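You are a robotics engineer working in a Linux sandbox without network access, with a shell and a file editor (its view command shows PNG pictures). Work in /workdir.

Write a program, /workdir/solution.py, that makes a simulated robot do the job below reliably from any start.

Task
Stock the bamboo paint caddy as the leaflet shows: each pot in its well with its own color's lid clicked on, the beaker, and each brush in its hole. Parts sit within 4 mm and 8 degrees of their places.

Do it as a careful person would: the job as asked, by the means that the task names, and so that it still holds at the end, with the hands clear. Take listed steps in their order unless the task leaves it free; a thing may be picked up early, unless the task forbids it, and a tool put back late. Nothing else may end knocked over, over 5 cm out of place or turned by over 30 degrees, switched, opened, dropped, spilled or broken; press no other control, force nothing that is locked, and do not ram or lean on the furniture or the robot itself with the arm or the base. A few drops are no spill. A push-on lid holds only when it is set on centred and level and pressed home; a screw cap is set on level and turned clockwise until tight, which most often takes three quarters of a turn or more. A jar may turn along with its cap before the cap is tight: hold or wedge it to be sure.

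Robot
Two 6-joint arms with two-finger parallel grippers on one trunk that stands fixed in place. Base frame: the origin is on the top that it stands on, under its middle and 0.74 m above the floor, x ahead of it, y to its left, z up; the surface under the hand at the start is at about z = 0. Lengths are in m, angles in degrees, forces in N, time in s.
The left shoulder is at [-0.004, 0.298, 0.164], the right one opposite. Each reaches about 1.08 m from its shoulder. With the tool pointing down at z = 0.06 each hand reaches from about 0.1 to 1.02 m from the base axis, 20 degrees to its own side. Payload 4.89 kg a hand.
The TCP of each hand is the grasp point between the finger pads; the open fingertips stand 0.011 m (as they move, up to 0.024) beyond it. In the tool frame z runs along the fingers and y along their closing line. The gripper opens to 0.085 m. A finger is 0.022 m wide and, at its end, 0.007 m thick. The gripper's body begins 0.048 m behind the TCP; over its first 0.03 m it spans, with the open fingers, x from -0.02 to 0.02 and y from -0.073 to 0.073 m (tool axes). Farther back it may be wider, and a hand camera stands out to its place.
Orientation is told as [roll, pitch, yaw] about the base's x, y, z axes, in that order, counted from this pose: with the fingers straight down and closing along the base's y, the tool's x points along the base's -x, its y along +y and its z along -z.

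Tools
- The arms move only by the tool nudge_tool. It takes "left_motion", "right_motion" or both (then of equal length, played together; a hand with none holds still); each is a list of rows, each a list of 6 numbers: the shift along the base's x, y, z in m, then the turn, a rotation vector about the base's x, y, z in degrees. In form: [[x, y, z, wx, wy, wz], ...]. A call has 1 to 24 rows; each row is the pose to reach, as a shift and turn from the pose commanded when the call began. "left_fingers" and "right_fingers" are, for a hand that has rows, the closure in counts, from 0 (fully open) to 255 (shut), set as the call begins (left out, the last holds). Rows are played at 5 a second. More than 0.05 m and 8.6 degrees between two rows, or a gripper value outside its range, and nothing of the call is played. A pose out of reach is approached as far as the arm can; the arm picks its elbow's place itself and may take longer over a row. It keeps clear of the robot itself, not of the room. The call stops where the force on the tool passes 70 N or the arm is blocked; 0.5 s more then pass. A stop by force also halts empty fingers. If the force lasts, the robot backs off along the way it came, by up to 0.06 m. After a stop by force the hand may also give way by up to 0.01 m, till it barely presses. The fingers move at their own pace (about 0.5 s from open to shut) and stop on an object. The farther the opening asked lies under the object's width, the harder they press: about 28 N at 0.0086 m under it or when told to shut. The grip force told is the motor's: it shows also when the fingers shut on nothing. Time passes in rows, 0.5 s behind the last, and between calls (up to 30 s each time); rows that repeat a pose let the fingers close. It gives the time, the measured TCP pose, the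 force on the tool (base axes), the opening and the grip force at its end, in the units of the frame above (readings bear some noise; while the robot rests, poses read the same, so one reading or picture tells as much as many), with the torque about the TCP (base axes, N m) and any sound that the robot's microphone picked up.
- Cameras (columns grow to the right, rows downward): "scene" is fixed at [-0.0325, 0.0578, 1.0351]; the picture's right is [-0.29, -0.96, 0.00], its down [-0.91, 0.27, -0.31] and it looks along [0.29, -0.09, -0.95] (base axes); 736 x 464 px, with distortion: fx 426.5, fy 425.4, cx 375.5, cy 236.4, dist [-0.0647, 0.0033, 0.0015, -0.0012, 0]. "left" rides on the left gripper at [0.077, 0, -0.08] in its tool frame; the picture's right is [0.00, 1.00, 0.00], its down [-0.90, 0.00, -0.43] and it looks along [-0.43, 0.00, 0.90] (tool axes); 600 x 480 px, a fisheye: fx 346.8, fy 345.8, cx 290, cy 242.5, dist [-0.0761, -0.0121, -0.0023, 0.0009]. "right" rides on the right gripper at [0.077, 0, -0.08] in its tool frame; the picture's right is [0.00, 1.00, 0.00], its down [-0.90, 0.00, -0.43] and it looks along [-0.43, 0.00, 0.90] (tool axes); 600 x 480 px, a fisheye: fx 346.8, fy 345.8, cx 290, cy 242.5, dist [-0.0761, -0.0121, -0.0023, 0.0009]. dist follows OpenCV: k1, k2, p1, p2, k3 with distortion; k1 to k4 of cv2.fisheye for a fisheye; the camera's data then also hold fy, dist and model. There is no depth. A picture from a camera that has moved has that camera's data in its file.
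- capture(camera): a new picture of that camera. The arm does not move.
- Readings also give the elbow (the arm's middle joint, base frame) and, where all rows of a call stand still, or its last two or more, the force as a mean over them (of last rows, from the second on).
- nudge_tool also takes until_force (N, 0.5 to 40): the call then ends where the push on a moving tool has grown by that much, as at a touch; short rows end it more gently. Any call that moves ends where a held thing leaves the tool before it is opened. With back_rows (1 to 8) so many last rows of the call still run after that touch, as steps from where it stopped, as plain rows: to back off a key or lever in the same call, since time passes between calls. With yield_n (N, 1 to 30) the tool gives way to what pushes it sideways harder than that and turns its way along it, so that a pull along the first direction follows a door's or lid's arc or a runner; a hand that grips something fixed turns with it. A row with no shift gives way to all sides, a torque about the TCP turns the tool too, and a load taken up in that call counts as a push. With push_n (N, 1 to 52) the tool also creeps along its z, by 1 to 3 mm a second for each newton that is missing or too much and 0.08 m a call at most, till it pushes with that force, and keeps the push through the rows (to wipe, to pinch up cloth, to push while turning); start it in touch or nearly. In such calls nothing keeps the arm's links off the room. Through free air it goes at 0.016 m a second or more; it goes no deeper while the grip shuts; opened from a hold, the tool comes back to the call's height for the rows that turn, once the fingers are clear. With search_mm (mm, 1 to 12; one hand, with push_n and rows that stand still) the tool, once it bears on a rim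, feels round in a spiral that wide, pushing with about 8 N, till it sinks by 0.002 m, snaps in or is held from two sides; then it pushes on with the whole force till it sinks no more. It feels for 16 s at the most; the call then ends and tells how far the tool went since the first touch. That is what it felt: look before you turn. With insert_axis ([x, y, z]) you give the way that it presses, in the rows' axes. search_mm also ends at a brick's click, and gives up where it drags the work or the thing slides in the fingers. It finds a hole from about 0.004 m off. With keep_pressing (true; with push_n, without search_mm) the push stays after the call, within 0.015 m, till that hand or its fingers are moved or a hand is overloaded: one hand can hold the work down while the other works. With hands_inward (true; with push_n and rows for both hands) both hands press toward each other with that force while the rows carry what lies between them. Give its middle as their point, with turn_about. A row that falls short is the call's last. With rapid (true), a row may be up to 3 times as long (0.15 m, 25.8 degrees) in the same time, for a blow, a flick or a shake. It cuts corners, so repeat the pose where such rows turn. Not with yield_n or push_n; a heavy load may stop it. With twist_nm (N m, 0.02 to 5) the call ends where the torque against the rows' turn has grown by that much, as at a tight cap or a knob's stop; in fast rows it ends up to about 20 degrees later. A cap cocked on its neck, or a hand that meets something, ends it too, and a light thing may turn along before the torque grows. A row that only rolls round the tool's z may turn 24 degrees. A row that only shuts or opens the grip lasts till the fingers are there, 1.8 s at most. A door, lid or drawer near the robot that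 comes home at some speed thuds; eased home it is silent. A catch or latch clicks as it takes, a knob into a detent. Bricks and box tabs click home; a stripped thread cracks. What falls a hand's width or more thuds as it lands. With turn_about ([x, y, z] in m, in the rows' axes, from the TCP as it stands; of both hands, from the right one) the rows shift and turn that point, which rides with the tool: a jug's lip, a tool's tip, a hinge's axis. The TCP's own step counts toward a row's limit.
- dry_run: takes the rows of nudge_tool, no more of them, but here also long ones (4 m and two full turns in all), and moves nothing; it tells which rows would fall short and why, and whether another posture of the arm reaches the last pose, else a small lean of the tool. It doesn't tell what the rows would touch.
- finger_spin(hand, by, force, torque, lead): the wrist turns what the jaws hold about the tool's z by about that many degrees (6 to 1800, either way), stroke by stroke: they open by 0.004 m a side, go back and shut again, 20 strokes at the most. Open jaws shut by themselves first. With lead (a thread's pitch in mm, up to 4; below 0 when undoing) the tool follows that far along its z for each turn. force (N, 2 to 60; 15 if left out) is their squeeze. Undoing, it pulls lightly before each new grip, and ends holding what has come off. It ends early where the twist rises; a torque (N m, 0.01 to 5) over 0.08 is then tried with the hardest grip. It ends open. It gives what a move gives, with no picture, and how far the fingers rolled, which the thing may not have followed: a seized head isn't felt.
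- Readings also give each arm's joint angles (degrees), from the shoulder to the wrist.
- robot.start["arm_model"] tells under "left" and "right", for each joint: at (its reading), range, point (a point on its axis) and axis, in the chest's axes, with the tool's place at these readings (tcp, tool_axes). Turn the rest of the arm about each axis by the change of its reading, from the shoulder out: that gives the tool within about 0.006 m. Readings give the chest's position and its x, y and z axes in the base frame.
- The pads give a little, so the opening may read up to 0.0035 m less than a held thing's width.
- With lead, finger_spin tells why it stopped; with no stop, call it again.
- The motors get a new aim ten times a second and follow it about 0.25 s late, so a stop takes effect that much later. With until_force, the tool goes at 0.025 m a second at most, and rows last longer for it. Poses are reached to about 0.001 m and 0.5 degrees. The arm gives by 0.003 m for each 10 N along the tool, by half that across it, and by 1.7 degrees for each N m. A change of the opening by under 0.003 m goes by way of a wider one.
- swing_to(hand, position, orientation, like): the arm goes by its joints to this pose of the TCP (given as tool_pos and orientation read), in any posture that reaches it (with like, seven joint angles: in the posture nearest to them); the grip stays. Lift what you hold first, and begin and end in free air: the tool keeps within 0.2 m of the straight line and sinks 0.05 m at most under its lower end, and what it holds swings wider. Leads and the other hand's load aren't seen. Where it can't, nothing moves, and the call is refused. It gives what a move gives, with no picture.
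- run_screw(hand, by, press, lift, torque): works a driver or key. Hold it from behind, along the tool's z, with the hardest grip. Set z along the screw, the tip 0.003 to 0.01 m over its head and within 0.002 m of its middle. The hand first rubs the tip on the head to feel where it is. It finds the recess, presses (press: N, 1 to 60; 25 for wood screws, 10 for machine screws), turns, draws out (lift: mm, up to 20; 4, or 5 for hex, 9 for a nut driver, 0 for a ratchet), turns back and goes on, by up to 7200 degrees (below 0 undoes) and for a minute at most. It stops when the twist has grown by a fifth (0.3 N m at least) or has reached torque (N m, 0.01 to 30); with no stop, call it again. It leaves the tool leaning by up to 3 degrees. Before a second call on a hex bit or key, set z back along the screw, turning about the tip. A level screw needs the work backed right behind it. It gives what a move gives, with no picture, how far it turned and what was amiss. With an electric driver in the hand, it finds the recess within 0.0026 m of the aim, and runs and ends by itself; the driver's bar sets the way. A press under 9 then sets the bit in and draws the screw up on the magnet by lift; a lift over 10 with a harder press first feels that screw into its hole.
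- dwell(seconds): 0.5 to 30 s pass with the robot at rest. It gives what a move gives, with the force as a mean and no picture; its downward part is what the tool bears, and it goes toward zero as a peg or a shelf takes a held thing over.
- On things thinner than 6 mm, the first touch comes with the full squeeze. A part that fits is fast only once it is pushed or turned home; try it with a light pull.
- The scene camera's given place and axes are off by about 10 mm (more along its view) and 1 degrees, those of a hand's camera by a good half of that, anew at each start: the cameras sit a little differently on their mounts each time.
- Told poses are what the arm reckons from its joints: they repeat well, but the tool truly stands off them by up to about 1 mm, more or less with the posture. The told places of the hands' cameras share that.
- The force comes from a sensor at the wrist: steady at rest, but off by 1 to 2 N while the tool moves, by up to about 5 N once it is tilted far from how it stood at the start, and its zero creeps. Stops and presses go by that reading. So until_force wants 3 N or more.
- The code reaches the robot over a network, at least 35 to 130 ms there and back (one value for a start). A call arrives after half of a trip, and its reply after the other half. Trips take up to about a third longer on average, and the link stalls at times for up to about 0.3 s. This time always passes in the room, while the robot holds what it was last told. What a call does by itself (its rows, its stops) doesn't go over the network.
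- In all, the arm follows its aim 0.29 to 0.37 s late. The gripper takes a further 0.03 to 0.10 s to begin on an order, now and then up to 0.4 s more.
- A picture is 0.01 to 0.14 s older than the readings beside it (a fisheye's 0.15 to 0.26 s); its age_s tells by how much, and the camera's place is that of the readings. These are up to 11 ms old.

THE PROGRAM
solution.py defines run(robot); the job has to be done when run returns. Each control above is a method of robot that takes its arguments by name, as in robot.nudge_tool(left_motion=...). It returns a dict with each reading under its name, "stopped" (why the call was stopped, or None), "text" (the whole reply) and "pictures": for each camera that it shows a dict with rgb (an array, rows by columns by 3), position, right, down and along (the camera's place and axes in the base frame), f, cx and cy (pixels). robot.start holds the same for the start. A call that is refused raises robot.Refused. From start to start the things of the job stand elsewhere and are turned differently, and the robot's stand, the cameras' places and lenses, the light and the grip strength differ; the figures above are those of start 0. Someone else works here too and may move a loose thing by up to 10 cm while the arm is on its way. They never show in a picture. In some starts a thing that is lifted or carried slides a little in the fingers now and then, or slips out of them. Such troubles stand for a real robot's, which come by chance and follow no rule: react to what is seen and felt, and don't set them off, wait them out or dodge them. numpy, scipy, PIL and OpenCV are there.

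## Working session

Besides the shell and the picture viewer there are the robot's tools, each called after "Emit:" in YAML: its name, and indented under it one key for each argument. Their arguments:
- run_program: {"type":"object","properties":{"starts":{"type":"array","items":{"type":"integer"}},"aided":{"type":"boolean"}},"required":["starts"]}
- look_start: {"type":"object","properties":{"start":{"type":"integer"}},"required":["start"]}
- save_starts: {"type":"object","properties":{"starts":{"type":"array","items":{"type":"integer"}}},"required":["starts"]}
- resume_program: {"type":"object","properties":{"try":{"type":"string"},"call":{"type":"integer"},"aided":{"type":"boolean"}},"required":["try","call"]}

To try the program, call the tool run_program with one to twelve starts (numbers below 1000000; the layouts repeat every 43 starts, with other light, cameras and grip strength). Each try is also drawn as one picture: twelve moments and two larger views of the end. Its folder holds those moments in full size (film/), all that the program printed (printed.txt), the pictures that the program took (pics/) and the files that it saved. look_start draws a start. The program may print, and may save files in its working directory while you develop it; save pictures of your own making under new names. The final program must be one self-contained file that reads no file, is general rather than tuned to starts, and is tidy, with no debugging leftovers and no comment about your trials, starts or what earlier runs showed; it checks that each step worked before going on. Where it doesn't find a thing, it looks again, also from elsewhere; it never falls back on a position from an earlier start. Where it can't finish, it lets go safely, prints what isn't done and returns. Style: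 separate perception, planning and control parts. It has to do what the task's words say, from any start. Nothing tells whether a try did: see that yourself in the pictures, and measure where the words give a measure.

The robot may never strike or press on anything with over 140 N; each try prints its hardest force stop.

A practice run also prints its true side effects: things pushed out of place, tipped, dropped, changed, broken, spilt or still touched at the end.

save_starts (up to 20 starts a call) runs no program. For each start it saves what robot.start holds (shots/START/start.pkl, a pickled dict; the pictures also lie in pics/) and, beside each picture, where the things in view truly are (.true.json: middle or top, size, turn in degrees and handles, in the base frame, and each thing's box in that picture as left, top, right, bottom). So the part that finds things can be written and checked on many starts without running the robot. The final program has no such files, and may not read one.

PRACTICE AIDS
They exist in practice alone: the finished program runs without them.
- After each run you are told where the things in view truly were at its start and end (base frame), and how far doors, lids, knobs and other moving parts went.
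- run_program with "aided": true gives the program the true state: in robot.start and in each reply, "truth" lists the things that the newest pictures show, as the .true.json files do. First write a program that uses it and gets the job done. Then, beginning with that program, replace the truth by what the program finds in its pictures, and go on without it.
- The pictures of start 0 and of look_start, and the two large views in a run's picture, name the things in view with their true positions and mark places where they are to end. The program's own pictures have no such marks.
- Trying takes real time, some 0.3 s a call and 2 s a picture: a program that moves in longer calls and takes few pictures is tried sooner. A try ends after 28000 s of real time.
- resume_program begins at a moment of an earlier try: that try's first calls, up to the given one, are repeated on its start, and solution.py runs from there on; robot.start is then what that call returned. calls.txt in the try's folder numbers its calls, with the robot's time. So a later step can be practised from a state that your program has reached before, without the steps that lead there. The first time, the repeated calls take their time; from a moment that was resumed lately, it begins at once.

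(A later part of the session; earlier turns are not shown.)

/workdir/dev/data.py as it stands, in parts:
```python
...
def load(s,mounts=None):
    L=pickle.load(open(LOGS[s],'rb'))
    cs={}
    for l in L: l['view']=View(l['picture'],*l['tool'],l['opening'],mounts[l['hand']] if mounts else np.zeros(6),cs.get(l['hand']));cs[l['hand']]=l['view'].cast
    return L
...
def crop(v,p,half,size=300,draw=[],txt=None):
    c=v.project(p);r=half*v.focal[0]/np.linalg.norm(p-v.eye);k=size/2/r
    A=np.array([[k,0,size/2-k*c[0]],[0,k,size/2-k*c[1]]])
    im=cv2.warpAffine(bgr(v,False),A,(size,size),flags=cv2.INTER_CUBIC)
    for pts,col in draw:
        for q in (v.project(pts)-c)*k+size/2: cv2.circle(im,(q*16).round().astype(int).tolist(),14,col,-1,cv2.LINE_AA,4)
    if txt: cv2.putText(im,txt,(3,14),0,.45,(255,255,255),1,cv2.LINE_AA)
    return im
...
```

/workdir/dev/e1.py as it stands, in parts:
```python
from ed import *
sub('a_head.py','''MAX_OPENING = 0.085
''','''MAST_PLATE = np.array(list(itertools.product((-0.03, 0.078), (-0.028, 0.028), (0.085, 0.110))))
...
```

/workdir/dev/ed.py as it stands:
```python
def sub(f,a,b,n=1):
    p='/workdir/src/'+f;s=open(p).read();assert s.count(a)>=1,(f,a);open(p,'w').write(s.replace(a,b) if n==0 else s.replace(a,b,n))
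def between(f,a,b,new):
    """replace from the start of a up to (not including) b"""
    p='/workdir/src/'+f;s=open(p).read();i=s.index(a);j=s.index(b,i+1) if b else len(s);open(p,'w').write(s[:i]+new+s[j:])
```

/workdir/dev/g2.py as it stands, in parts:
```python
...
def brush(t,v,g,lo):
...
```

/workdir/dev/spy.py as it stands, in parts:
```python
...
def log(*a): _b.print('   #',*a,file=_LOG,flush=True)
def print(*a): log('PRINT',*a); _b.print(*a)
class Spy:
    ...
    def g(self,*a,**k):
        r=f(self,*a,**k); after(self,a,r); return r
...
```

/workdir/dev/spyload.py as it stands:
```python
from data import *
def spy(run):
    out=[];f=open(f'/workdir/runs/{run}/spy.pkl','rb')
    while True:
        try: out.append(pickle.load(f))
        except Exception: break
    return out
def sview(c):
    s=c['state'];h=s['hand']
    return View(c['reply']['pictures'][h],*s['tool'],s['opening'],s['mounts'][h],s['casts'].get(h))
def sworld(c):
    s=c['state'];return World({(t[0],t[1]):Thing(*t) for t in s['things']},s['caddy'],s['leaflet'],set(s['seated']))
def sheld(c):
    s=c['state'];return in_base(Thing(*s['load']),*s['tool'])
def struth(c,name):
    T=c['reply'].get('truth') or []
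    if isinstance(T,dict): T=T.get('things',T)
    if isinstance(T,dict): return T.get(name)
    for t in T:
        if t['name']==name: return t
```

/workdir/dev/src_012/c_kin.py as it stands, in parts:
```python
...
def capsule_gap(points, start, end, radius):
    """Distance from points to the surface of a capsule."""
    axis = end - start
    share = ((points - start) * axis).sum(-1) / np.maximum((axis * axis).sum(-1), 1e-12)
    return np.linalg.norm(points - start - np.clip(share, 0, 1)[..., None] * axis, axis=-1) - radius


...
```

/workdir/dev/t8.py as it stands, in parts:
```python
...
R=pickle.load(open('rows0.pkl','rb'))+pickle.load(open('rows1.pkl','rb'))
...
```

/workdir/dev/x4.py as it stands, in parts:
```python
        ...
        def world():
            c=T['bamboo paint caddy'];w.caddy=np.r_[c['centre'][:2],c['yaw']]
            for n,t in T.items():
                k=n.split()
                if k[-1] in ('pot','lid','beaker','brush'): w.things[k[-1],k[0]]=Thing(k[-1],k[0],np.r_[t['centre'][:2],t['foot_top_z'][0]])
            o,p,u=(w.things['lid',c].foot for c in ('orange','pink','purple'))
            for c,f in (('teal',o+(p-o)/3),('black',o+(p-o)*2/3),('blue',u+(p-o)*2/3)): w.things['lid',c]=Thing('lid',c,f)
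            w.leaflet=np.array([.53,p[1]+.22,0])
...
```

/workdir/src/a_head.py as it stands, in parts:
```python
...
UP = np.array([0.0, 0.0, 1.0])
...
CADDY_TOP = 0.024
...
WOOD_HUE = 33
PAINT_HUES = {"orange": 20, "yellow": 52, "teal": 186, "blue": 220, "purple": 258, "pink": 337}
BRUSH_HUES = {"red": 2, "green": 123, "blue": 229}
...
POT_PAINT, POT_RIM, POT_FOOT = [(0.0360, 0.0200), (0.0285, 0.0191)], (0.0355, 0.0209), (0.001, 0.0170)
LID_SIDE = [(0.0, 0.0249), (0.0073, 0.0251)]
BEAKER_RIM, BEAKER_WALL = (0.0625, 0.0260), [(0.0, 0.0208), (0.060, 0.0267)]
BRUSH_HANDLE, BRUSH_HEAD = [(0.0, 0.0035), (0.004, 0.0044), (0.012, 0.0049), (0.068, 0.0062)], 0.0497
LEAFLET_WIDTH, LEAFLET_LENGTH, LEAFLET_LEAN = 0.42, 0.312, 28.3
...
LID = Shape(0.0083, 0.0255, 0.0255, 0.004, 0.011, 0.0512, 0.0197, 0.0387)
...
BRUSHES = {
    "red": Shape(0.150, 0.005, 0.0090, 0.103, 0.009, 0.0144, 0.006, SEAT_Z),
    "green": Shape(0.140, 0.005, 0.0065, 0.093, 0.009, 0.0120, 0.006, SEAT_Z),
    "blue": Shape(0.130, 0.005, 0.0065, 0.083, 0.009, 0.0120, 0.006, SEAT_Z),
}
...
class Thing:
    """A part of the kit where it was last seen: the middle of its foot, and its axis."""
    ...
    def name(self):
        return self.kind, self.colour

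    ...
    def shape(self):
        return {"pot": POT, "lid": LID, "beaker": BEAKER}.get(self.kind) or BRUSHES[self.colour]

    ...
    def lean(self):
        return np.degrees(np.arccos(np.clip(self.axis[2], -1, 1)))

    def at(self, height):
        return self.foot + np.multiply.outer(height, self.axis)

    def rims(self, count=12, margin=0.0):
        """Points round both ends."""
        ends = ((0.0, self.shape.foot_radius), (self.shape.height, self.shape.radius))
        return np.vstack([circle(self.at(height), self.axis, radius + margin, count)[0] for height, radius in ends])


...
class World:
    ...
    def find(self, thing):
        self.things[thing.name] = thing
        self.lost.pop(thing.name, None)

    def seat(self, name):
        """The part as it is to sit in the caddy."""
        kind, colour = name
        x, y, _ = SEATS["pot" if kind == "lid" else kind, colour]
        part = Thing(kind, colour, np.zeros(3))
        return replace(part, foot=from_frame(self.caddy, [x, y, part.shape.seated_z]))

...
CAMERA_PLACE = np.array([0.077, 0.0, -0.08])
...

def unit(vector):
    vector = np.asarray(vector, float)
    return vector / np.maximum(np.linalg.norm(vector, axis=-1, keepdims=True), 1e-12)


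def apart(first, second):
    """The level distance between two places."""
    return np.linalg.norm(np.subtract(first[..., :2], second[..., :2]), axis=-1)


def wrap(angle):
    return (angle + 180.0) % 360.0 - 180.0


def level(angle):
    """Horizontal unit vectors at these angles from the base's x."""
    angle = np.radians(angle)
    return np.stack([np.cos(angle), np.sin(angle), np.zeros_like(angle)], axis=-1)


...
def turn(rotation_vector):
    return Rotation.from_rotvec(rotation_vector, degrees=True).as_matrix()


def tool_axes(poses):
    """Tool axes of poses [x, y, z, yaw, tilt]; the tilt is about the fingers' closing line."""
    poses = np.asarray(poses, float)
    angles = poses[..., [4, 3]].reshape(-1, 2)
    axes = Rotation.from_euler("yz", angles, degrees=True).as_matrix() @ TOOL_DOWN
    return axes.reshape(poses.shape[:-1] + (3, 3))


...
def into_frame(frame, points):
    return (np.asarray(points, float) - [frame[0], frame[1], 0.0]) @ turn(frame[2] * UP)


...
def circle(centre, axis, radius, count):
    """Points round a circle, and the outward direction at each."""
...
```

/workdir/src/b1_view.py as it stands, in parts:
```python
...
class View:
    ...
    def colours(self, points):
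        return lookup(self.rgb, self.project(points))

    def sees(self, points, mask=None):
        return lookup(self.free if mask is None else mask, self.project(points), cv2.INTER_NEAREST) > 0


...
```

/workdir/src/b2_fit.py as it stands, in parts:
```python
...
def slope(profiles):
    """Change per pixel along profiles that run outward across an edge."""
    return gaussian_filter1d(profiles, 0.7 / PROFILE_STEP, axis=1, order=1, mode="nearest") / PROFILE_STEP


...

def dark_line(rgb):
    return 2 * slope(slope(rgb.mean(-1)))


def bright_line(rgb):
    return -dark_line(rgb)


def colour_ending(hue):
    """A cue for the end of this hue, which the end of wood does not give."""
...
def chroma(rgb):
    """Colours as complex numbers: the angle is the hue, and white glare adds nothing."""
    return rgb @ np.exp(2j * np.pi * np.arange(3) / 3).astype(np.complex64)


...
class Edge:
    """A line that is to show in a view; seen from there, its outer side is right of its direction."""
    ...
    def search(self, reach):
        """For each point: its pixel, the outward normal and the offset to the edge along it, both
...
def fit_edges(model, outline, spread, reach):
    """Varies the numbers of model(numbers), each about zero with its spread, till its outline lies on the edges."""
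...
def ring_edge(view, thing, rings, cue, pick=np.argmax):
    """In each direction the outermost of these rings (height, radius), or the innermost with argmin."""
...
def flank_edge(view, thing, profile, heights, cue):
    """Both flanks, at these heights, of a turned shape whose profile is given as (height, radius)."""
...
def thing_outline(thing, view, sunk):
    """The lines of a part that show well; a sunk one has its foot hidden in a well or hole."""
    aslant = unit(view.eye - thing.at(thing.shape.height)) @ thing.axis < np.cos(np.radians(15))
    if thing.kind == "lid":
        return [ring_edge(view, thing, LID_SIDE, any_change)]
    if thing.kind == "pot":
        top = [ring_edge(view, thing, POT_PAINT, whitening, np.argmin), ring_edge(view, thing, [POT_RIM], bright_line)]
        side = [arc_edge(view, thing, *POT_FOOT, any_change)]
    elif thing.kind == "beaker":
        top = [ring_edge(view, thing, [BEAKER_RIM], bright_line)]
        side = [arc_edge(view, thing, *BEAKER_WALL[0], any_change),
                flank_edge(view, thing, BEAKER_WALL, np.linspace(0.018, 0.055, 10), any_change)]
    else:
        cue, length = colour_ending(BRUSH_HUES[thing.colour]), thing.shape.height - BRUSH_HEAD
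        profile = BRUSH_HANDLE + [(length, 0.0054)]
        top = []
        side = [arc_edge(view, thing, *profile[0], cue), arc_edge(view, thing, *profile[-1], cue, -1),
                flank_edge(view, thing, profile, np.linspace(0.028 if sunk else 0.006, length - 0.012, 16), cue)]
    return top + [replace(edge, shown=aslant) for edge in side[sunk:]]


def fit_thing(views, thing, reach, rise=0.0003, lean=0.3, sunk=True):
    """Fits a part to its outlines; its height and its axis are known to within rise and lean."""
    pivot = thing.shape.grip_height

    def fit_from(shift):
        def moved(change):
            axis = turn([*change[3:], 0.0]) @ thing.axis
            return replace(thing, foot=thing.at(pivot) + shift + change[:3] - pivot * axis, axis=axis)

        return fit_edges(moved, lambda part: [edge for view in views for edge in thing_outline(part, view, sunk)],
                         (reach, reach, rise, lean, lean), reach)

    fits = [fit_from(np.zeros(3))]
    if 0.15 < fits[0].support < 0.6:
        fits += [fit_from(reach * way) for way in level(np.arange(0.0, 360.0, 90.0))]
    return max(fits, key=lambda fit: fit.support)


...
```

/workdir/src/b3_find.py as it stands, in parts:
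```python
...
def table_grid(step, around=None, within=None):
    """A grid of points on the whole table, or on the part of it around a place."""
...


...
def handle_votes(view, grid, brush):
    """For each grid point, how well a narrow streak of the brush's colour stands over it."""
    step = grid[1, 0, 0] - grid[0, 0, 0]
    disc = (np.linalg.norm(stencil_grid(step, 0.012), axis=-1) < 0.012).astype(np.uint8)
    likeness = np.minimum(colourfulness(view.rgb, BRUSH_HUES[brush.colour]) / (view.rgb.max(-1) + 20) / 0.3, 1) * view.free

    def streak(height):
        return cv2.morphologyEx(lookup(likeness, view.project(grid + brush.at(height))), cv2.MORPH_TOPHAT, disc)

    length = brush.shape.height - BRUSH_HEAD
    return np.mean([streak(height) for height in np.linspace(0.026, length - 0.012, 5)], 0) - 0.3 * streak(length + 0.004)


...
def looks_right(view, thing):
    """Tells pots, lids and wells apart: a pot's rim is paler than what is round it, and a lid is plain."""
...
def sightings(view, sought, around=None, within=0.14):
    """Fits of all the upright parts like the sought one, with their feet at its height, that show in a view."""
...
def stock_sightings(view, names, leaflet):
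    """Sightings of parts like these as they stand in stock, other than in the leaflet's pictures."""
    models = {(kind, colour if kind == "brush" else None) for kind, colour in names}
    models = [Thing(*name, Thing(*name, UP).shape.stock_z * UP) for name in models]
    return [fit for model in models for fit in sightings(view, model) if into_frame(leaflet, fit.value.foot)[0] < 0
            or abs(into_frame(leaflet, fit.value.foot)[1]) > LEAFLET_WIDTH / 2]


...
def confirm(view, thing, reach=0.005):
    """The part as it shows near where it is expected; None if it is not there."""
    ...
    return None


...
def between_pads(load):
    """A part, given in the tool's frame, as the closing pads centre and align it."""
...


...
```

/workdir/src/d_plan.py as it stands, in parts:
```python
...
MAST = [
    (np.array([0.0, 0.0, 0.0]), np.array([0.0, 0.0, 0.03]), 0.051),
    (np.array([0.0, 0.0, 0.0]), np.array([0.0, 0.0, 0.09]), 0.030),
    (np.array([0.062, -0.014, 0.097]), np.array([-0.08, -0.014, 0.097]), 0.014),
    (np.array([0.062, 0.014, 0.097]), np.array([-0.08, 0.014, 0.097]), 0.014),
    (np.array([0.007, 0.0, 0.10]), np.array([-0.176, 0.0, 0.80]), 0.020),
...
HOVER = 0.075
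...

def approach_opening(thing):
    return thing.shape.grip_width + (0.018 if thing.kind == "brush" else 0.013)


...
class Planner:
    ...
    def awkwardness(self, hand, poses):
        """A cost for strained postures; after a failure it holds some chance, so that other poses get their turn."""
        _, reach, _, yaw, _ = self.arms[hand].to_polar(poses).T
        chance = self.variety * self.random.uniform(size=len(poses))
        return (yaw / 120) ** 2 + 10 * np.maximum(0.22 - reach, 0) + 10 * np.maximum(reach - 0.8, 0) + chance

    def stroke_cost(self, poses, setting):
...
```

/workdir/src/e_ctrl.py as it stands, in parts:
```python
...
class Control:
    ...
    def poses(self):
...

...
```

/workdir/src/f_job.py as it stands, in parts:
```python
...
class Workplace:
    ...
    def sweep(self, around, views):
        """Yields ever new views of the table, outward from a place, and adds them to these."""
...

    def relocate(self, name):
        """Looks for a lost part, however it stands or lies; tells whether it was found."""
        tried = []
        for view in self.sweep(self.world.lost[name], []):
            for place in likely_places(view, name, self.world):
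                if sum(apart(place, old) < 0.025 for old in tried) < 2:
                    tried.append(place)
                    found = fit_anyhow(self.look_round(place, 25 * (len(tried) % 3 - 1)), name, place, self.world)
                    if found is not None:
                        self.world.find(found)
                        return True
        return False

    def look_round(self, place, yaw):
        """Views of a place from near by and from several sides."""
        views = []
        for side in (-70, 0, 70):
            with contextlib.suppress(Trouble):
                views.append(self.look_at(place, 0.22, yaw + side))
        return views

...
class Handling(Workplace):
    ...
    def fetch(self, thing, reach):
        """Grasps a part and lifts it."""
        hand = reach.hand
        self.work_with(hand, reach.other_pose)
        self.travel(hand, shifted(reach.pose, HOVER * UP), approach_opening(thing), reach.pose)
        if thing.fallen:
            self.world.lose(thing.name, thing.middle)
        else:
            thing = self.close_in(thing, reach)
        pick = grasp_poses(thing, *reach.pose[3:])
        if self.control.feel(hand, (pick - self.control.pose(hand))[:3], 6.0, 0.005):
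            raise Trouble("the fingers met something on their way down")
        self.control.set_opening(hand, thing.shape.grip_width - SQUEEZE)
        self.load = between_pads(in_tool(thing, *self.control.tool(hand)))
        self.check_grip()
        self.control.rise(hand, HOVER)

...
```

View /workdir/dev/t.png

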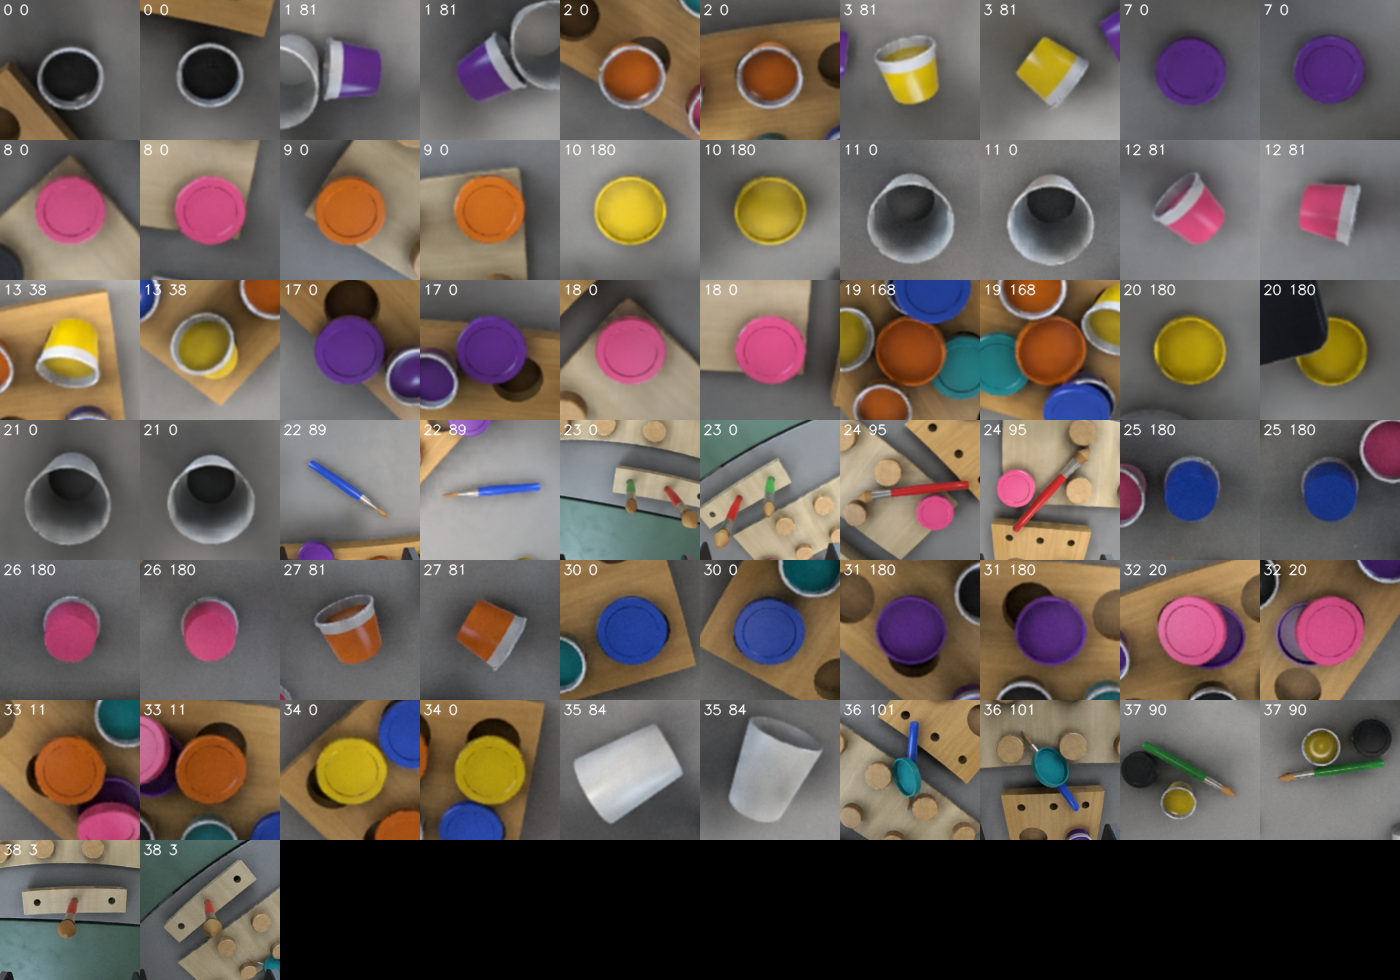

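```bash
cd /workdir/dev; cat > ../src/b4_fallen.py <<'E'
def colour_mask(view, name):
    """Mask of the pixels that have a part's colour."""
    kind, colour = name
    saturation = chroma(view.rgb) / (view.rgb.max(-1) + 25)
    if colour in ("black", "white"):
        grey = np.clip(view.rgb.mean(-1), 0, 255).astype(np.uint8)
        grey[view.free == 0] = np.median(grey[view.free > 0])
        contrast = np.log((grey + 20.0) / (cv2.medianBlur(grey, 201) + 20.0))
        alike = (abs(saturation) < 0.15) & (contrast > 0.1 if colour == "white" else contrast < -0.4)
    else:
        hue = (BRUSH_HUES if kind == "brush" else PAINT_HUES)[colour]
        off = abs(wrap(np.angle(saturation, deg=True) - np.reshape([hue, WOOD_HUE], (2, 1, 1))))
        alike = (abs(saturation) > 0.3) & (off[0] < np.minimum(off[1], 16))
    return cv2.morphologyEx(alike * view.free, cv2.MORPH_OPEN, np.ones((3, 3)))


def blobs(mask, grid, least, most):
    """The middles and areas of the patches of a mask over a grid whose areas lie between two bounds."""
    step = grid[1, 0, 0] - grid[0, 0, 0]
    _, _, stats, middles = cv2.connectedComponentsWithStats(mask.astype(np.uint8))
    return [(grid[0, 0] + step * np.array([row, column, 0.0]), area)
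            for (column, row), area in zip(middles[1:], stats[1:, -1] * step ** 2) if least < area < most]


def likely_places(view, name, world):
    """Places where a lost part may be, as a view shows them, the likeliest first."""
    standing = [fit.value for fit in stock_sightings(view, [name], world.leaflet) if fit.value.name == name]
    standing += filter(None, [confirm(view, world.seat(name), 0.004)])
    grid = table_grid(0.002) + 0.02 * UP
    patches = [middle for middle, _ in blobs(view.sees(grid, colour_mask(view, name)), grid, 0.0003, 0.006)]
    alike = [thing for thing in world.things.values() if thing.colour == name[1] and name[0] != "lid"]
    places = [thing.middle for thing in standing if looks_right(view, thing)]
    places += sorted(patches, key=lambda place: apart(place, world.lost[name]))
    return [place for place in places if not on_leaflet(place, world.leaflet)
            and all(apart(place, thing.middle) > 0.015 for thing in alike)][:4]


def body_profile(thing):
    """The stretch of a part that has its colour, as (height, radius) at both ends."""
    if thing.kind == "brush":
        return np.array([(0.001, 0.0046), (thing.shape.height - BRUSH_HEAD, 0.0062)])
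    return np.array({"pot": POT_BODY, "lid": LID_SIDE, "beaker": BEAKER_WALL}[thing.kind])


def body_outline(thing, view):
    """The outline of that stretch, from whatever side it is seen."""
    profile = body_profile(thing)
    flare = np.divide(*(profile[1] - profile[0])[::-1])
    edges = []
    for sense, (height, radius) in zip((-1, 1), profile):
        points, outward = circle(thing.at(height), thing.axis, radius, 36 if radius > 0.01 else 12)
        end_shows = sense * (view.eye - points) @ thing.axis > 0
        side_shows = ((view.eye - points) * (outward - flare * thing.axis)).sum(1) > 0
        banded = thing.kind in ("pot", "brush") and sense > 0
        edges.append(Edge(view, points, np.cross(thing.axis, outward), any_change, side_shows if banded else side_shows ^ end_shows))
    flanks = flank_edge(view, thing, profile, np.linspace(*profile[:, 0], 12)[1:-1], any_change)
    return edges + [replace(flanks, shown=0.2 < side_shows.mean() < 0.8 and thing.kind != "lid")]


def fit_body(views, thing, reach):
    """Fits a part that may lie in any way."""
    pivot = body_profile(thing)[:, 0].mean()
    _, across = circle(thing.foot, thing.axis, 0.0, 4)

    def moved(change):
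        axis = turn(change[3:] @ across[:2]) @ thing.axis
        return replace(thing, foot=thing.at(pivot) + change[:3] - pivot * axis, axis=axis)

    return fit_edges(moved, lambda part: [edge for view in views for edge in body_outline(part, view)],
                     (reach, reach, reach, 15.0, 15.0), reach)


def body_guesses(views, name, place):
    """The part turned every way about the middle of the patch of its colour, at the height where the views agree on that."""
    masks = [colour_mask(view, name) for view in views]

    def coloured(points):
        return np.mean([view.sees(points, mask) | ~view.sees(points) for view, mask in zip(views, masks)], 0)

    grids = [table_grid(0.0015, place, 0.08) + height * UP for height in np.arange(0.003, 0.09, 0.003)]
    patches = [patch for grid in grids for patch in blobs(coloured(grid) == 1, grid, 0.0002, 0.006)]
    middle, _ = max(patches, key=lambda patch: patch[1] * (apart(patch[0], place) < 0.03), default=(place, 0))
    heights = body_profile(Thing(*name, place))[:, 0]
    leans, turns = {"brush": (range(40, 141, 4), 180), "lid": ((0, 35), 6)}.get(name[0], ((40, 81, 135, 180), 12))
    axes = np.array([turn(lean * way) @ UP for lean in leans for way in level(np.arange(turns if lean % 180 else 1) * 360 / turns)])
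    if name[0] == "brush":
        shares = coloured(middle + np.linspace(*heights - heights.mean(), 21)[:, None, None] * axes).mean(0)
        axes = np.outer((1, -1), axes[np.argmax(shares - 0.05 * abs(axes[:, 2]))])
    return [Thing(*name, middle - heights.mean() * axis, axis) for axis in axes]


def shows_hollow(views, lid):
    """Whether a lid turns its hollow side to the views, which is shaded along its wall."""
    def shade(radius):
        return np.median([np.log(view.colours(circle(lid.at(LID.height), lid.axis, radius, 48)[0]).mean(-1) + 5) for view in views], 1).mean()

    return shade(0.0222) - shade(0.015)


def fit_anyhow(views, name, place):
    """A part near a place, however it stands or lies; None if the views do not show it there."""
    guesses = body_guesses(views, name, place)
    fits = [fit_body(views, guess, 0.005) for guess in guesses]
    fits = [fit_body(views, fit.value, 0.003) for fit in sorted(fits, key=lambda fit: fit.support)[-3:]]
    return fits


E
cat > e2.py <<'E'
from ed import *
sub('a_head.py','LID_SIDE = ','POT_BODY = [(0.0, 0.0168), (0.028, 0.0208)]\nLID_SIDE = ')
sub('b3_find.py','''for fit in sightings(view, model) if into_frame(leaflet, fit.value.foot)[0] < 0
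            or abs(into_frame(leaflet, fit.value.foot)[1]) > LEAFLET_WIDTH / 2]
''','''for fit in sightings(view, model) if not on_leaflet(fit.value.foot, leaflet)]


def on_leaflet(place, leaflet):
    behind, across, _ = into_frame(leaflet, place)
    return behind > 0 and abs(across) < LEAFLET_WIDTH / 2
''')
E
python e2.py; cat > t4.py <<'E'
from spyload import *
import time,sys
D=pickle.load(open('fall.pkl','rb'));ims=[];R={}
def showb(v,t,size=160,txt=None):
    d=[]
    for e in body_outline(t,v):
        px,n,o,seen,found=e.search(0);ok=found&(abs(o)<1)
        d+=[(e.points[ok],(0,255,0)),(e.points[~ok&seen],(0,0,255))]
    return crop(v,t.at(t.shape.height*.5),.08 if t.kind=='brush' else .048 if t.kind=='beaker' else .034,size,[x for x in d if len(x[0])],txt)
if __name__=='__main__':
  for i,d in enumerate(D):
    if not d['truth'] or not d['near']: continue
    t=d['truth'];V=[sview(c) for c in d['near']];t0=time.time()
    w=sworld(d['high']);w.lost[d['name']]=np.array(t['centre'])+.03
    P=likely_places(sview(d['high']),d['name'],w);k=[j for j,p in enumerate(P) if apart(p,np.array(t['centre']))<.04]
    F=sorted(fit_anyhow(V,d['name'],P[k[0]] if k else np.array(t['centre'])),key=lambda f:-f.support);f=F[0]
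    R[i]=(f.value.foot,f.value.axis)
    print(i,*d['name'],'cand',k[:1],len(P),'err',(f.value.middle-t['centre'])*1e3,'lean %.0f/%d'%(f.value.lean,t['tilt']),['%.2f@%.0f'%(g.support,g.value.lean) for g in F],'%.1fs'%(time.time()-t0))
    ims.append(showb(V[0],f.value,175,str(i)))
  while len(ims)%8: ims.append(0*ims[0])
  cv2.imwrite('t.png',np.vstack([np.hstack(ims[i:i+8]) for i in range(0,len(ims),8)]));pickle.dump(R,open('fallfit.pkl','wb'))
E
OMP_NUM_THREADS=1 python t4.py
```

```text
0 pot black cand [0] 4 err [-0.9  -1.24 15.18] lean 172/0 ['0.65@172', '0.65@156', '0.60@36'] 2.7s
1 pot purple cand [0] 3 err [ 1.83 -3.48 -3.11] lean 18/81 ['0.68@18', '0.53@22', '0.40@27'] 2.7s
2 pot orange cand [0] 1 err [-0.23 -0.4  15.13] lean 166/0 ['0.72@166', '0.70@31', '0.67@157'] 2.6s
3 pot yellow cand [0] 2 err [-0.03  0.32 -0.76] lean 77/81 ['0.85@77', '0.84@77', '0.60@22'] 2.7s
7 lid purple cand [0] 1 err [-0.3  -1.31  0.17] lean 7/0 ['0.80@7', '0.77@7', '0.71@2'] 1.2s
8 lid pink cand [0] 2 err [ 0.41 -0.11 -0.01] lean 6/0 ['0.90@6', '0.89@7', '0.89@6'] 1.4s
9 lid orange cand [0] 2 err [-0.72 -0.66 -0.84] lean 5/0 ['0.86@5', '0.86@5', '0.83@2'] 1.0s
10 lid yellow cand [0] 3 err [-0.21 -0.01  1.2 ] lean 3/180 ['0.94@3', '0.94@3', '0.94@3'] 1.1s
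11 beaker white cand [0] 4 err [ 5.45 -1.78 39.95] lean 155/0 ['0.42@155', '0.36@31', '0.32@139'] 2.0s
12 pot pink cand [] 0 err [-0.36 -0.13  0.43] lean 77/81 ['0.86@77', '0.86@77', '0.56@22'] 2.5s
13 pot yellow cand [0] 3 err [ -1.04   5.78 -19.53] lean 146/38 ['0.42@146', '0.39@39', '0.37@39'] 2.9s
17 lid purple cand [0] 3 err [-0.05  0.43  0.58] lean 3/0 ['0.78@3', '0.78@3', '0.70@29'] 1.2s
18 lid pink cand [0] 3 err [ 0.45 -0.5   0.03] lean 6/0 ['0.79@6', '0.79@6', '0.55@38'] 1.5s
19 lid orange cand [0] 2 err [-0.29  0.05  1.41] lean 13/168 ['0.88@13', '0.86@13', '0.86@13'] 1.3s
20 lid yellow cand [0] 2 err [0.36 0.35 1.99] lean 1/180 ['0.82@1', '0.80@1', '0.80@0'] 1.2s
21 beaker white cand [0] 4 err [ 6.92 -2.31 18.27] lean 147/0 ['0.41@147', '0.37@31', '0.35@29'] 2.3s
22 brush blue cand [0] 4 err [-0.37  0.28 -0.57] lean 90/89 ['0.88@90', '0.68@93'] 0.8s
23 brush green cand [0] 1 err [  7.33  11.85 -18.6 ] lean 145/0 ['0.26@145', '0.19@41'] 0.6s
24 brush red cand [0] 3 err [ 0.41 -0.03 -0.99] lean 95/95 ['0.85@95', '0.66@90'] 0.9s
25 pot blue cand [0] 3 err [-0.88  0.07 -1.02] lean 177/180 ['0.83@177', '0.49@149', '0.48@30'] 3.2s
26 pot pink cand [0] 2 err [ 0.39 -0.16 -1.01] lean 178/180 ['0.75@178', '0.66@16', '0.58@17'] 3.0s
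27 pot orange cand [0] 3 err [-1.3   0.51  0.56] lean 76/81 ['0.82@76', '0.62@27', '0.58@131'] 2.8s
30 lid blue cand [0] 4 err [ 0.36  1.15 -0.02] lean 1/0 ['0.82@1', '0.82@1', '0.82@1'] 1.4s
31 lid purple cand [0] 3 err [ 0.39 -0.11  1.41] lean 3/180 ['0.94@3', '0.94@3', '0.94@2'] 1.3s
32 lid pink cand [0] 4 err [ 0.23  0.69 -0.96] lean 22/20 ['0.84@22', '0.84@21', '0.83@22'] 1.3s
33 lid orange cand [0] 4 err [-0.46 -0.   -0.48] lean 9/11 ['0.87@9', '0.87@9', '0.87@9'] 1.3s
34 lid yellow cand [0] 4 err [ 0.33 -0.65 -0.06] lean 2/0 ['0.87@2', '0.85@1', '0.70@23'] 1.3s
35 beaker white cand [0] 4 err [-0.53  0.35  0.86] lean 80/84 ['0.80@80', '0.47@129', '0.42@92'] 2.2s
36 brush blue cand [0] 2 err [-19.42  18.42  29.31] lean 39/101 ['0.45@39', '0.40@136'] 0.8s
37 brush green cand [0] 2 err [ 0.26  0.37 -1.19] lean 91/90 ['0.89@91', '0.72@91'] 0.7s
38 brush red cand [0] 2 err [ 4.29 13.6  17.36] lean 38/3 ['0.31@38', '0.28@142'] 0.8s
```

View /workdir/dev/t.png

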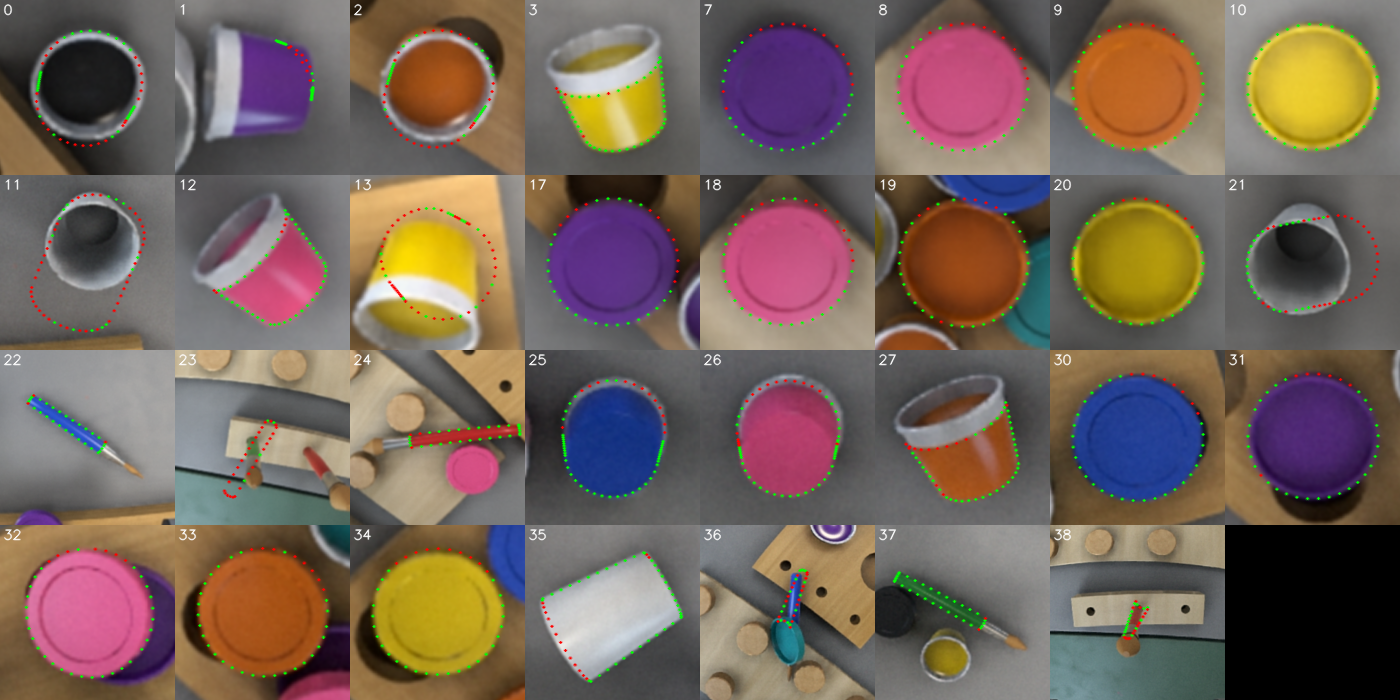

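```bash
cd /workdir/dev; cat > e3.py <<'E'
from ed import *
sub('a_head.py','POT_BODY = [(0.0, 0.0168), (0.028, 0.0208)]','POT_BODY = [(0.0, 0.0166), (0.027, 0.0204)]')
between('b4_fallen.py','def body_profile','def fit_body','''def body_profile(thing):
    """The stretch of a part that has its colour, as (height, radius) at both ends."""
    if thing.kind == "brush":
        return np.array([(0.001, 0.0046), (thing.shape.height - BRUSH_HEAD, 0.0062)])
    return np.array({"pot": POT_BODY, "lid": LID_SIDE, "beaker": BEAKER_WALL}[thing.kind])


def body_outline(thing, view):
    """The outline of that stretch and the rim of the mouth, from whatever side they are seen."""
    profile, hue = body_profile(thing), hue_of(thing.name)
    cue = any_change if hue is None else colour_ending(hue)
    flare = np.divide(*(profile[1] - profile[0])[::-1])
    edges = []
    for sense, (height, radius) in zip((-1, 1), profile):
        points, outward = circle(thing.at(height), thing.axis, radius, 40 if radius > 0.01 else 12)
        end_shows = sense * (view.eye - thing.at(height)) @ thing.axis > 0
        side_shows = ((view.eye - points) * (outward - flare * thing.axis)).sum(1) > 0
        shown = side_shows if thing.kind in ("pot", "brush") and sense > 0 else side_shows ^ end_shows
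        edges.append(Edge(view, points, np.where(side_shows, -sense, sense)[:, None] * np.cross(thing.axis, outward), cue, shown))
    steepness = unit(view.eye - thing.middle) @ thing.axis
    if thing.kind != "lid":
        edges.append(replace(flank_edge(view, thing, profile, np.linspace(*profile[:, 0], 12)[1:-1], cue), shown=abs(steepness) < 0.85))
    if thing.kind in ("pot", "beaker"):
        rim = ring_edge(view, thing, [POT_RIM if thing.kind == "pot" else BEAKER_RIM], bright_line)
        edges.append(replace(rim, shown=(steepness > 0.2) & ~side_shows))
    return edges


''')
sub('a_head.py','[(0.0, 0.0208), (0.060, 0.0267)]','[(0.0, 0.0208), (0.062, 0.0269)]')
sub('a_head.py','''def unit(vector):''','''def hue_of(name):
    kind, colour = name
    return (BRUSH_HUES if kind == "brush" else PAINT_HUES).get(colour)


def unit(vector):''')
sub('b4_fallen.py','''        hue = (BRUSH_HUES if kind == "brush" else PAINT_HUES)[colour]
        off = abs(wrap(np.angle(saturation, deg=True) - np.reshape([hue, WOOD_HUE]''','''        off = abs(wrap(np.angle(saturation, deg=True) - np.reshape([hue_of(name), WOOD_HUE]''')
sub('b4_fallen.py','''    kind, colour = name
    saturation''','''    _, colour = name
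    saturation''')
sub('b4_fallen.py','''    return [Thing(*name, middle - heights.mean() * axis, axis) for axis in axes]''','''    pivots = heights.mean() + 0.4 * np.ptp(heights) * axes[:, 2] * (name[0] != "brush")
    return [Thing(*name, middle - pivot * axis, axis) for pivot, axis in zip(pivots, axes)]''')
sub('b4_fallen.py','(40, 81, 135, 180), 12','(0, 40, 81, 135, 180), 12')
sub('b4_fallen.py','fit_body(views, guess, 0.005)','fit_body(views, guess, 0.008)')
E
python e3.py; OMP_NUM_THREADS=1 python t4.py | cut -d' ' -f1-3,7-
```

```text
0 pot black err [-0.03 -0.77 -0.16] lean 2/0 ['0.84@2', '0.68@153', '0.54@152'] 3.5s
1 pot purple err [-0.47  0.18  0.02] lean 79/81 ['0.76@79', '0.76@79', '0.76@79'] 3.4s
2 pot orange err [-0.08 -0.01 -0.03] lean 2/0 ['0.89@2', '0.89@2', '0.89@2'] 3.6s
3 pot yellow err [-0.1  -0.36 -1.02] lean 81/81 ['0.81@81', '0.81@81', '0.52@130'] 3.7s
7 lid purple err [-0.26 -1.11  0.06] lean 7/0 ['0.88@7', '0.88@6', '0.87@6'] 1.1s
8 lid pink err [ 0.4  -0.11 -0.05] lean 5/0 ['0.92@5', '0.92@6', '0.91@6'] 1.3s
9 lid orange err [-0.63 -0.32 -0.41] lean 2/0 ['0.99@2', '0.99@2', '0.99@2'] 1.0s
10 lid yellow err [-0.14 -0.03  0.82] lean 3/180 ['0.98@3', '0.98@3', '0.98@3'] 1.0s
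11 beaker white err [-0.6  -0.09  0.32] lean 0/0 ['0.98@0', '0.97@0', '0.97@0'] 3.1s
12 pot pink err [ 0.17  0.6  -0.22] lean 82/81 ['0.92@82', '0.92@82', '0.92@82'] 3.6s
13 pot yellow err [0.83 0.57 0.06] lean 37/38 ['0.79@37', '0.50@155', '0.41@143'] 4.0s
17 lid purple err [-0.01  0.38  0.79] lean 3/0 ['0.78@3', '0.77@3', '0.77@3'] 1.1s
18 lid pink err [ 0.37 -0.51  0.09] lean 5/0 ['0.87@5', '0.86@5', '0.86@5'] 1.6s
19 lid orange err [-0.43  0.05  1.74] lean 13/168 ['0.88@13', '0.88@13', '0.88@13'] 1.2s
20 lid yellow err [0.14 0.19 1.94] lean 4/180 ['0.87@4', '0.84@6', '0.83@4'] 1.2s
21 beaker white err [-0.13  0.38  0.34] lean 0/0 ['0.96@0', '0.96@0', '0.96@0'] 3.3s
22 brush blue err [-0.36  0.35 -0.54] lean 90/89 ['0.88@90', '0.69@94'] 0.7s
23 brush green err [-10.28 -15.07  15.6 ] lean 46/0 ['0.00@46', '0.00@146'] 0.6s
24 brush red err [ 0.46 -0.11 -0.97] lean 95/95 ['0.84@95', '0.65@90'] 0.9s
25 pot blue err [-0.63  1.03 -0.21] lean 177/180 ['0.73@177', '0.71@177', '0.43@10'] 3.9s
26 pot pink err [ 0.7   0.6  -0.31] lean 178/180 ['0.75@178', '0.41@149', '0.39@149'] 4.0s
27 pot orange err [-0.52  1.08  0.23] lean 82/81 ['0.90@82', '0.90@82', '0.90@82'] 3.8s
30 lid blue err [0.36 1.19 0.13] lean 2/0 ['0.85@2', '0.85@3', '0.84@2'] 1.4s
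31 lid purple err [ 0.43 -0.07  1.63] lean 3/180 ['0.97@3', '0.97@3', '0.97@2'] 1.3s
32 lid pink err [ 0.21  0.61 -0.78] lean 20/20 ['0.90@20', '0.90@20', '0.90@20'] 1.4s
33 lid orange err [-0.52  0.24 -0.01] lean 11/11 ['0.96@11', '0.96@11', '0.95@11'] 1.3s
34 lid yellow err [ 0.26 -0.73  0.06] lean 3/0 ['0.86@3', '0.86@3', '0.84@2'] 1.3s
35 beaker white err [ 0.18 -0.17 -0.47] lean 84/84 ['0.80@84', '0.46@97', '0.32@82'] 3.1s
36 brush blue err [-41.67  61.42 -20.83] lean 125/101 ['0.32@125', '0.30@48'] 0.7s
37 brush green err [-0.03  0.44 -0.42] lean 90/90 ['0.91@90', '0.70@91'] 0.6s
38 brush red err [ 6.09 18.67 19.97] lean 26/3 ['0.16@26', '0.11@126'] 0.7s
```

```bash
cd /workdir/dev; cat > t5.py <<'E'
from spyload import *
D=pickle.load(open('fall.pkl','rb'));R=pickle.load(open('fallfit.pkl','rb'))
def prof(views,lid):
    rs=np.r_[.014,np.arange(.017,.0251,.001)]
    p=np.array([np.median([np.log(v.colours(circle(lid.at(LID.height),lid.axis,r,48)[0]).mean(-1)+5) for v in views],1).mean() for r in rs]);return (p-p[0])[1:]
print('r 17..25')
for i,d in enumerate(D):
    if i in R and d['name'][0]=='lid':
        V=[sview(c) for c in d['near']];print(i,d['name'][1][:4],'%3d'%d['truth']['tilt'],prof(V,Thing(*d['name'],*R[i])))
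# black lid near case 37
V=[sview(c) for c in D[37]['near']];w=sworld(D[37]['high']);n=('lid','black');w.lost[n]=np.array(D[37]['truth']['centre'])
P=likely_places(sview(D[37]['high']),n,w);print(P)
f=max(fit_anyhow(V,n,P[0]),key=lambda f:f.support);print(f);print(prof(V,f.value))
E
OMP_NUM_THREADS=1 python t5.py
```

```text
r 17..25
7 purp   0 [-0.02 -0.03 -0.04 -0.    0.02  0.03  0.02  0.01 -0.02]
8 pink   0 [-0.02 -0.05 -0.05 -0.02  0.01  0.01  0.01 -0.02 -0.11]
9 oran   0 [-0.02 -0.08 -0.06  0.01  0.03  0.03  0.03  0.01  0.  ]
10 yell 180 [-0.05 -0.07 -0.09 -0.15 -0.21 -0.22 -0.08  0.03 -0.07]
17 purp   0 [-0.03 -0.11 -0.07  0.01  0.04  0.04  0.04 -0.02 -0.15]
18 pink   0 [-0.03 -0.06 -0.06 -0.03  0.    0.01  0.01 -0.04 -0.1 ]
19 oran 168 [-0.1  -0.14 -0.17 -0.2  -0.18 -0.13  0.02  0.09 -0.08]
20 yell 180 [-0.09 -0.13 -0.16 -0.19 -0.2  -0.16 -0.02  0.08  0.03]
30 blue   0 [-0.02 -0.09 -0.09  0.    0.03  0.02  0.01 -0.03 -0.04]
31 purp 180 [-0.1  -0.14 -0.16 -0.19 -0.23 -0.19 -0.06  0.03  0.02]
32 pink  20 [-0.02 -0.12 -0.09 -0.01  0.01  0.01 -0.   -0.1  -0.34]
33 oran  11 [-0.02 -0.07 -0.03  0.01  0.01  0.01  0.03 -0.01 -0.25]
34 yell   0 [-0.01 -0.05 -0.04  0.01  0.02  0.03  0.04 -0.01 -0.22]
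[array([0.27, 0.11, 0.02]), array([0.11, 0.14, 0.02]), array([ 0.24, -0.02,  0.02]), array([0.05, 0.33, 0.02])]
Fit(value=Thing(kind='lid', colour='black', foot=array([0.28, 0.11, 0.  ]), axis=array([ 0.01, -0.01,  1.  ]), fallen=False), support=np.float64(0.9333333333333335), in_view=np.float64(1.0))
[-0.   -0.04 -0.02 -0.02 -0.01 -0.03 -0.02  0.07  0.32]
```

```bash
cd /workdir/dev; cat > e4.py <<'E'
from ed import *
between('b4_fallen.py','def shows_hollow',None,'''def shows_hollow(views, lid):
    """Whether a lid turns its hollow side to the views, which is shaded along its wall."""
    def shade(radius):
        ring, _ = circle(lid.at(LID.height), lid.axis, radius, 48)
        return np.mean([np.median(np.log(view.colours(ring).mean(-1) + 5)) for view in views])

    return shade(0.0212) - shade(0.014) < -0.08


def has_colour(views, thing):
    """Whether the views show a part's colour where its body is; the beaker's white is too much like the table for that."""
    (low, _), (high, _) = body_profile(thing)
    points = thing.at(np.linspace((low + high) / 2 if thing.lean > 60 else 0.9 * high, 0.9 * high, 5))
    return thing.kind == "beaker" or np.mean([view.sees(points, colour_mask(view, thing.name)) for view in views]) > 0.3


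def settled(thing):
    """A fitted part, set upright if it nearly is, and marked as fallen unless it stands as in stock or in its seat."""
    if thing.lean > 9:
        return replace(thing, fallen=True)
    foot = thing.middle - thing.shape.height / 2 * UP
    usual = (thing.shape.stock_z, thing.shape.seated_z)
    foot[2] = next((height for height in usual + (0.0, CADDY_TOP) if abs(foot[2] - height) < 0.002), foot[2])
    return Thing(*thing.name, foot, fallen=foot[2] not in usual)


def fit_anyhow(views, name, place):
    """A part near a place, however it stands or lies; None if the views do not show it there."""
    if name[0] == "brush":
        shape = BRUSHES[name[1]]
        fit = fit_thing(views, Thing(*name, np.r_[place[:2], shape.stock_z]), 0.004, lean=2.0)
        if fit.support > 0.55:
            return fit.value
    fits = sorted((fit_body(views, guess, 0.008) for guess in body_guesses(views, name, place)), key=lambda fit: fit.support)
    fit = max((fit_body(views, fit.value, 0.003) for fit in fits[-3:]), key=lambda fit: fit.support)
    thing = fit.value
    if fit.support < 0.6 or thing.rims()[:, 2].min() < -0.006 or not has_colour(views, thing):
        return None
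    if thing.kind == "lid" and shows_hollow(views, thing):
        thing = replace(thing, foot=thing.at(LID.height), axis=-thing.axis)
    if thing.lean > 171:
        thing = replace(thing, foot=thing.middle + thing.shape.height / 2 * UP, axis=-UP)
    return settled(thing)


''')
between('f_job.py','    def relocate','    def look_round','''    def relocate(self, name):
        """Looks for a lost part, however it stands or lies; tells whether it was found."""
        tried = []
        for view in self.sweep(self.world.lost[name], []):
            for place in likely_places(view, name, self.world):
                tries = sum(apart(place, old) < 0.025 for old in tried)
                if tries < 2:
                    tried.append(place)
                    views = [view] + self.look_round(place, 35 * tries)
                    found = fit_anyhow(views, name, place) if len(views) > 2 else None
                    if found is not None:
                        self.world.find(found)
                        return True
        return False

''')
sub('f_job.py','''        self.load = between_pads(''','''        self.pressed_home.discard(thing.name)
        self.load = between_pads(''')
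sub('b2_fit.py','''def dark_line(rgb):
    return 2 * slope(slope(rgb.mean(-1)))


def bright_line(rgb):
    return -dark_line(rgb)
''','''def bright_line(rgb):
    return -2 * slope(slope(rgb.mean(-1)))
''')
sub('b2_fit.py','''def fit_thing(views, thing, reach, rise=0.0003, lean=0.3, sunk=True):
    """Fits a part to its outlines; its height and its axis are known to within rise and lean."""''','''def fit_thing(views, thing, reach, lean=0.3):
    """Fits a standing part to its outlines; its height is known, and its axis to within lean."""''')
sub('b2_fit.py','''thing_outline(part, view, sunk)],
                         (reach, reach, rise, lean, lean)''','''thing_outline(part, view, True)],
                         (reach, reach, 0.0003, lean, lean)''')
sub('b2_fit.py','colour_ending(BRUSH_HUES[thing.colour])','colour_ending(hue_of(thing.name))')
sub('b3_find.py','BRUSH_HUES[brush.colour]','hue_of(brush.name)')
sub('d_plan.py','''        return (yaw / 120) ** 2 + 10 * np.maximum(0.22 - reach, 0) + 10 * np.maximum(reach - 0.8, 0) + chance
''','''        strain = (yaw / 120) ** 2 + 10 * np.maximum(0.22 - reach, 0) + 10 * np.maximum(reach - 0.8, 0)
        return strain + 4 * behind_mast(poses) + chance
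''')
sub('d_plan.py','''def approach_opening''','''def behind_mast(poses):
    """Whether the mast hides the places of these poses from a hand that hovers over them."""
    sights = tool_axes(poses) @ CAMERA_PLACE + HOVER * UP
    points = poses[:, :3] + np.linspace(0, 1, 12)[:, None, None] * sights
    return np.min([capsule_gap(points, *capsule) for capsule in MAST], (0, 1)) < 0.015


def approach_opening''')
E
python e4.py; cat > t6.py <<'E'
from spyload import *
import time,sys
D=pickle.load(open('fall.pkl','rb'))
for i,d in enumerate(D):
    if not d['truth'] or not d['near']: continue
    t=d['truth'];H=sview(d['high']);V=[H]+[sview(c) for c in d['near']];c=np.array(t['centre'])
    w=sworld(d['high']);w.lost[d['name']]=c+.03
    P=likely_places(H,d['name'],w);k=[j for j,p in enumerate(P) if apart(p,c)<.04]
    f=fit_anyhow(V,d['name'],P[k[0]] if k else c)
    s=None if f is None else '%s %.0f/%d %s'%(((f.middle-c)*1e3).round(1),f.lean,t['tilt'],'F'*f.fallen)
    neg=[]
    other={'pot':'lid','lid':'pot'}.get(d['name'][0])
    tests=[((other,d['name'][1]),c)]*bool(other)+[(d['name'],p) for j,p in enumerate(P) if j not in k and all(v.sees(p) for v in V)]
    if d['name'][0]=='beaker': tests+=[(('pot','black'),c),(('lid','black'),c)]
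    if d['name'][0]=='pot': tests+=[(('beaker','white'),c)]
    for n,p in tests:
        g=fit_anyhow(V,n,p); neg.append('-' if g is None else f'FALSE {n} {g.middle} {g.lean:.0f}')
    print(i,*d['name'],s,*neg)
E
OMP_NUM_THREADS=1 python t6.py
```

```text
0 pot black [-0.1 -0.6  0. ] 0/0  - -
1 pot purple None - -
2 pot orange [-0.1 -0.1 -0. ] 0/0 F - -
3 pot yellow [-0.1 -0.4 -1.1] 81/81 F - -
7 lid purple [-0.4 -1.2  0.1] 0/0 F -
8 lid pink [ 0.3 -0.2 -0.2] 0/0  -
9 lid orange [-0.7 -0.3 -0.2] 0/0  -
10 lid yellow [-0.2  0.   0.8] 180/180 F -
11 beaker white None - - FALSE ('lid', 'black') [0.15 0.02 0.06] 0
12 pot pink [ 0.2  0.6 -0.2] 82/81 F - -
13 pot yellow [0.8 0.6 0.1] 37/38 F - -
17 lid purple [-0.   0.4  0.2] 0/0 F - -
18 lid pink [ 0.3 -0.6 -0.2] 0/0  -
19 lid orange [-0.4  0.   1.8] 167/168 F - -
20 lid yellow [0.3 0.3 1.7] 180/180 F -
21 beaker white [-0.2  0.4  0. ] 0/0  - - FALSE ('lid', 'black') [0.46 0.2  0.06] 0
22 brush blue [-0.4  0.5 -0.8] 91/89 F
23 brush green [ 0.5 -0.9 -0.1] 1/0 
24 brush red [ 0.4 -0.1 -1. ] 95/95 F
25 pot blue [-0.7  0.9 -0.3] 180/180 F - -
26 pot pink [ 0.3  0.8 -0.2] 180/180 F - -
27 pot orange [-0.5  1.   0.1] 82/81 F - -
30 lid blue [0.1 1.4 0.2] 0/0 F -
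31 lid purple [ 0.5 -0.   1.7] 180/180 F - -
32 lid pink [ 0.1  0.6 -0.9] 21/20 F - -
33 lid orange [-0.5  0.2  0.1] 11/11 F -
34 lid yellow [ 0.3 -0.8  0.2] 0/0 F - -
35 beaker white [ 0.2 -0.2 -0.7] 84/84 F - - - - -
36 brush blue None
37 brush green [-0.   0.6 -1. ] 92/90 F -
38 brush red [ 1.4 -0.   0.1] 3/3 
```

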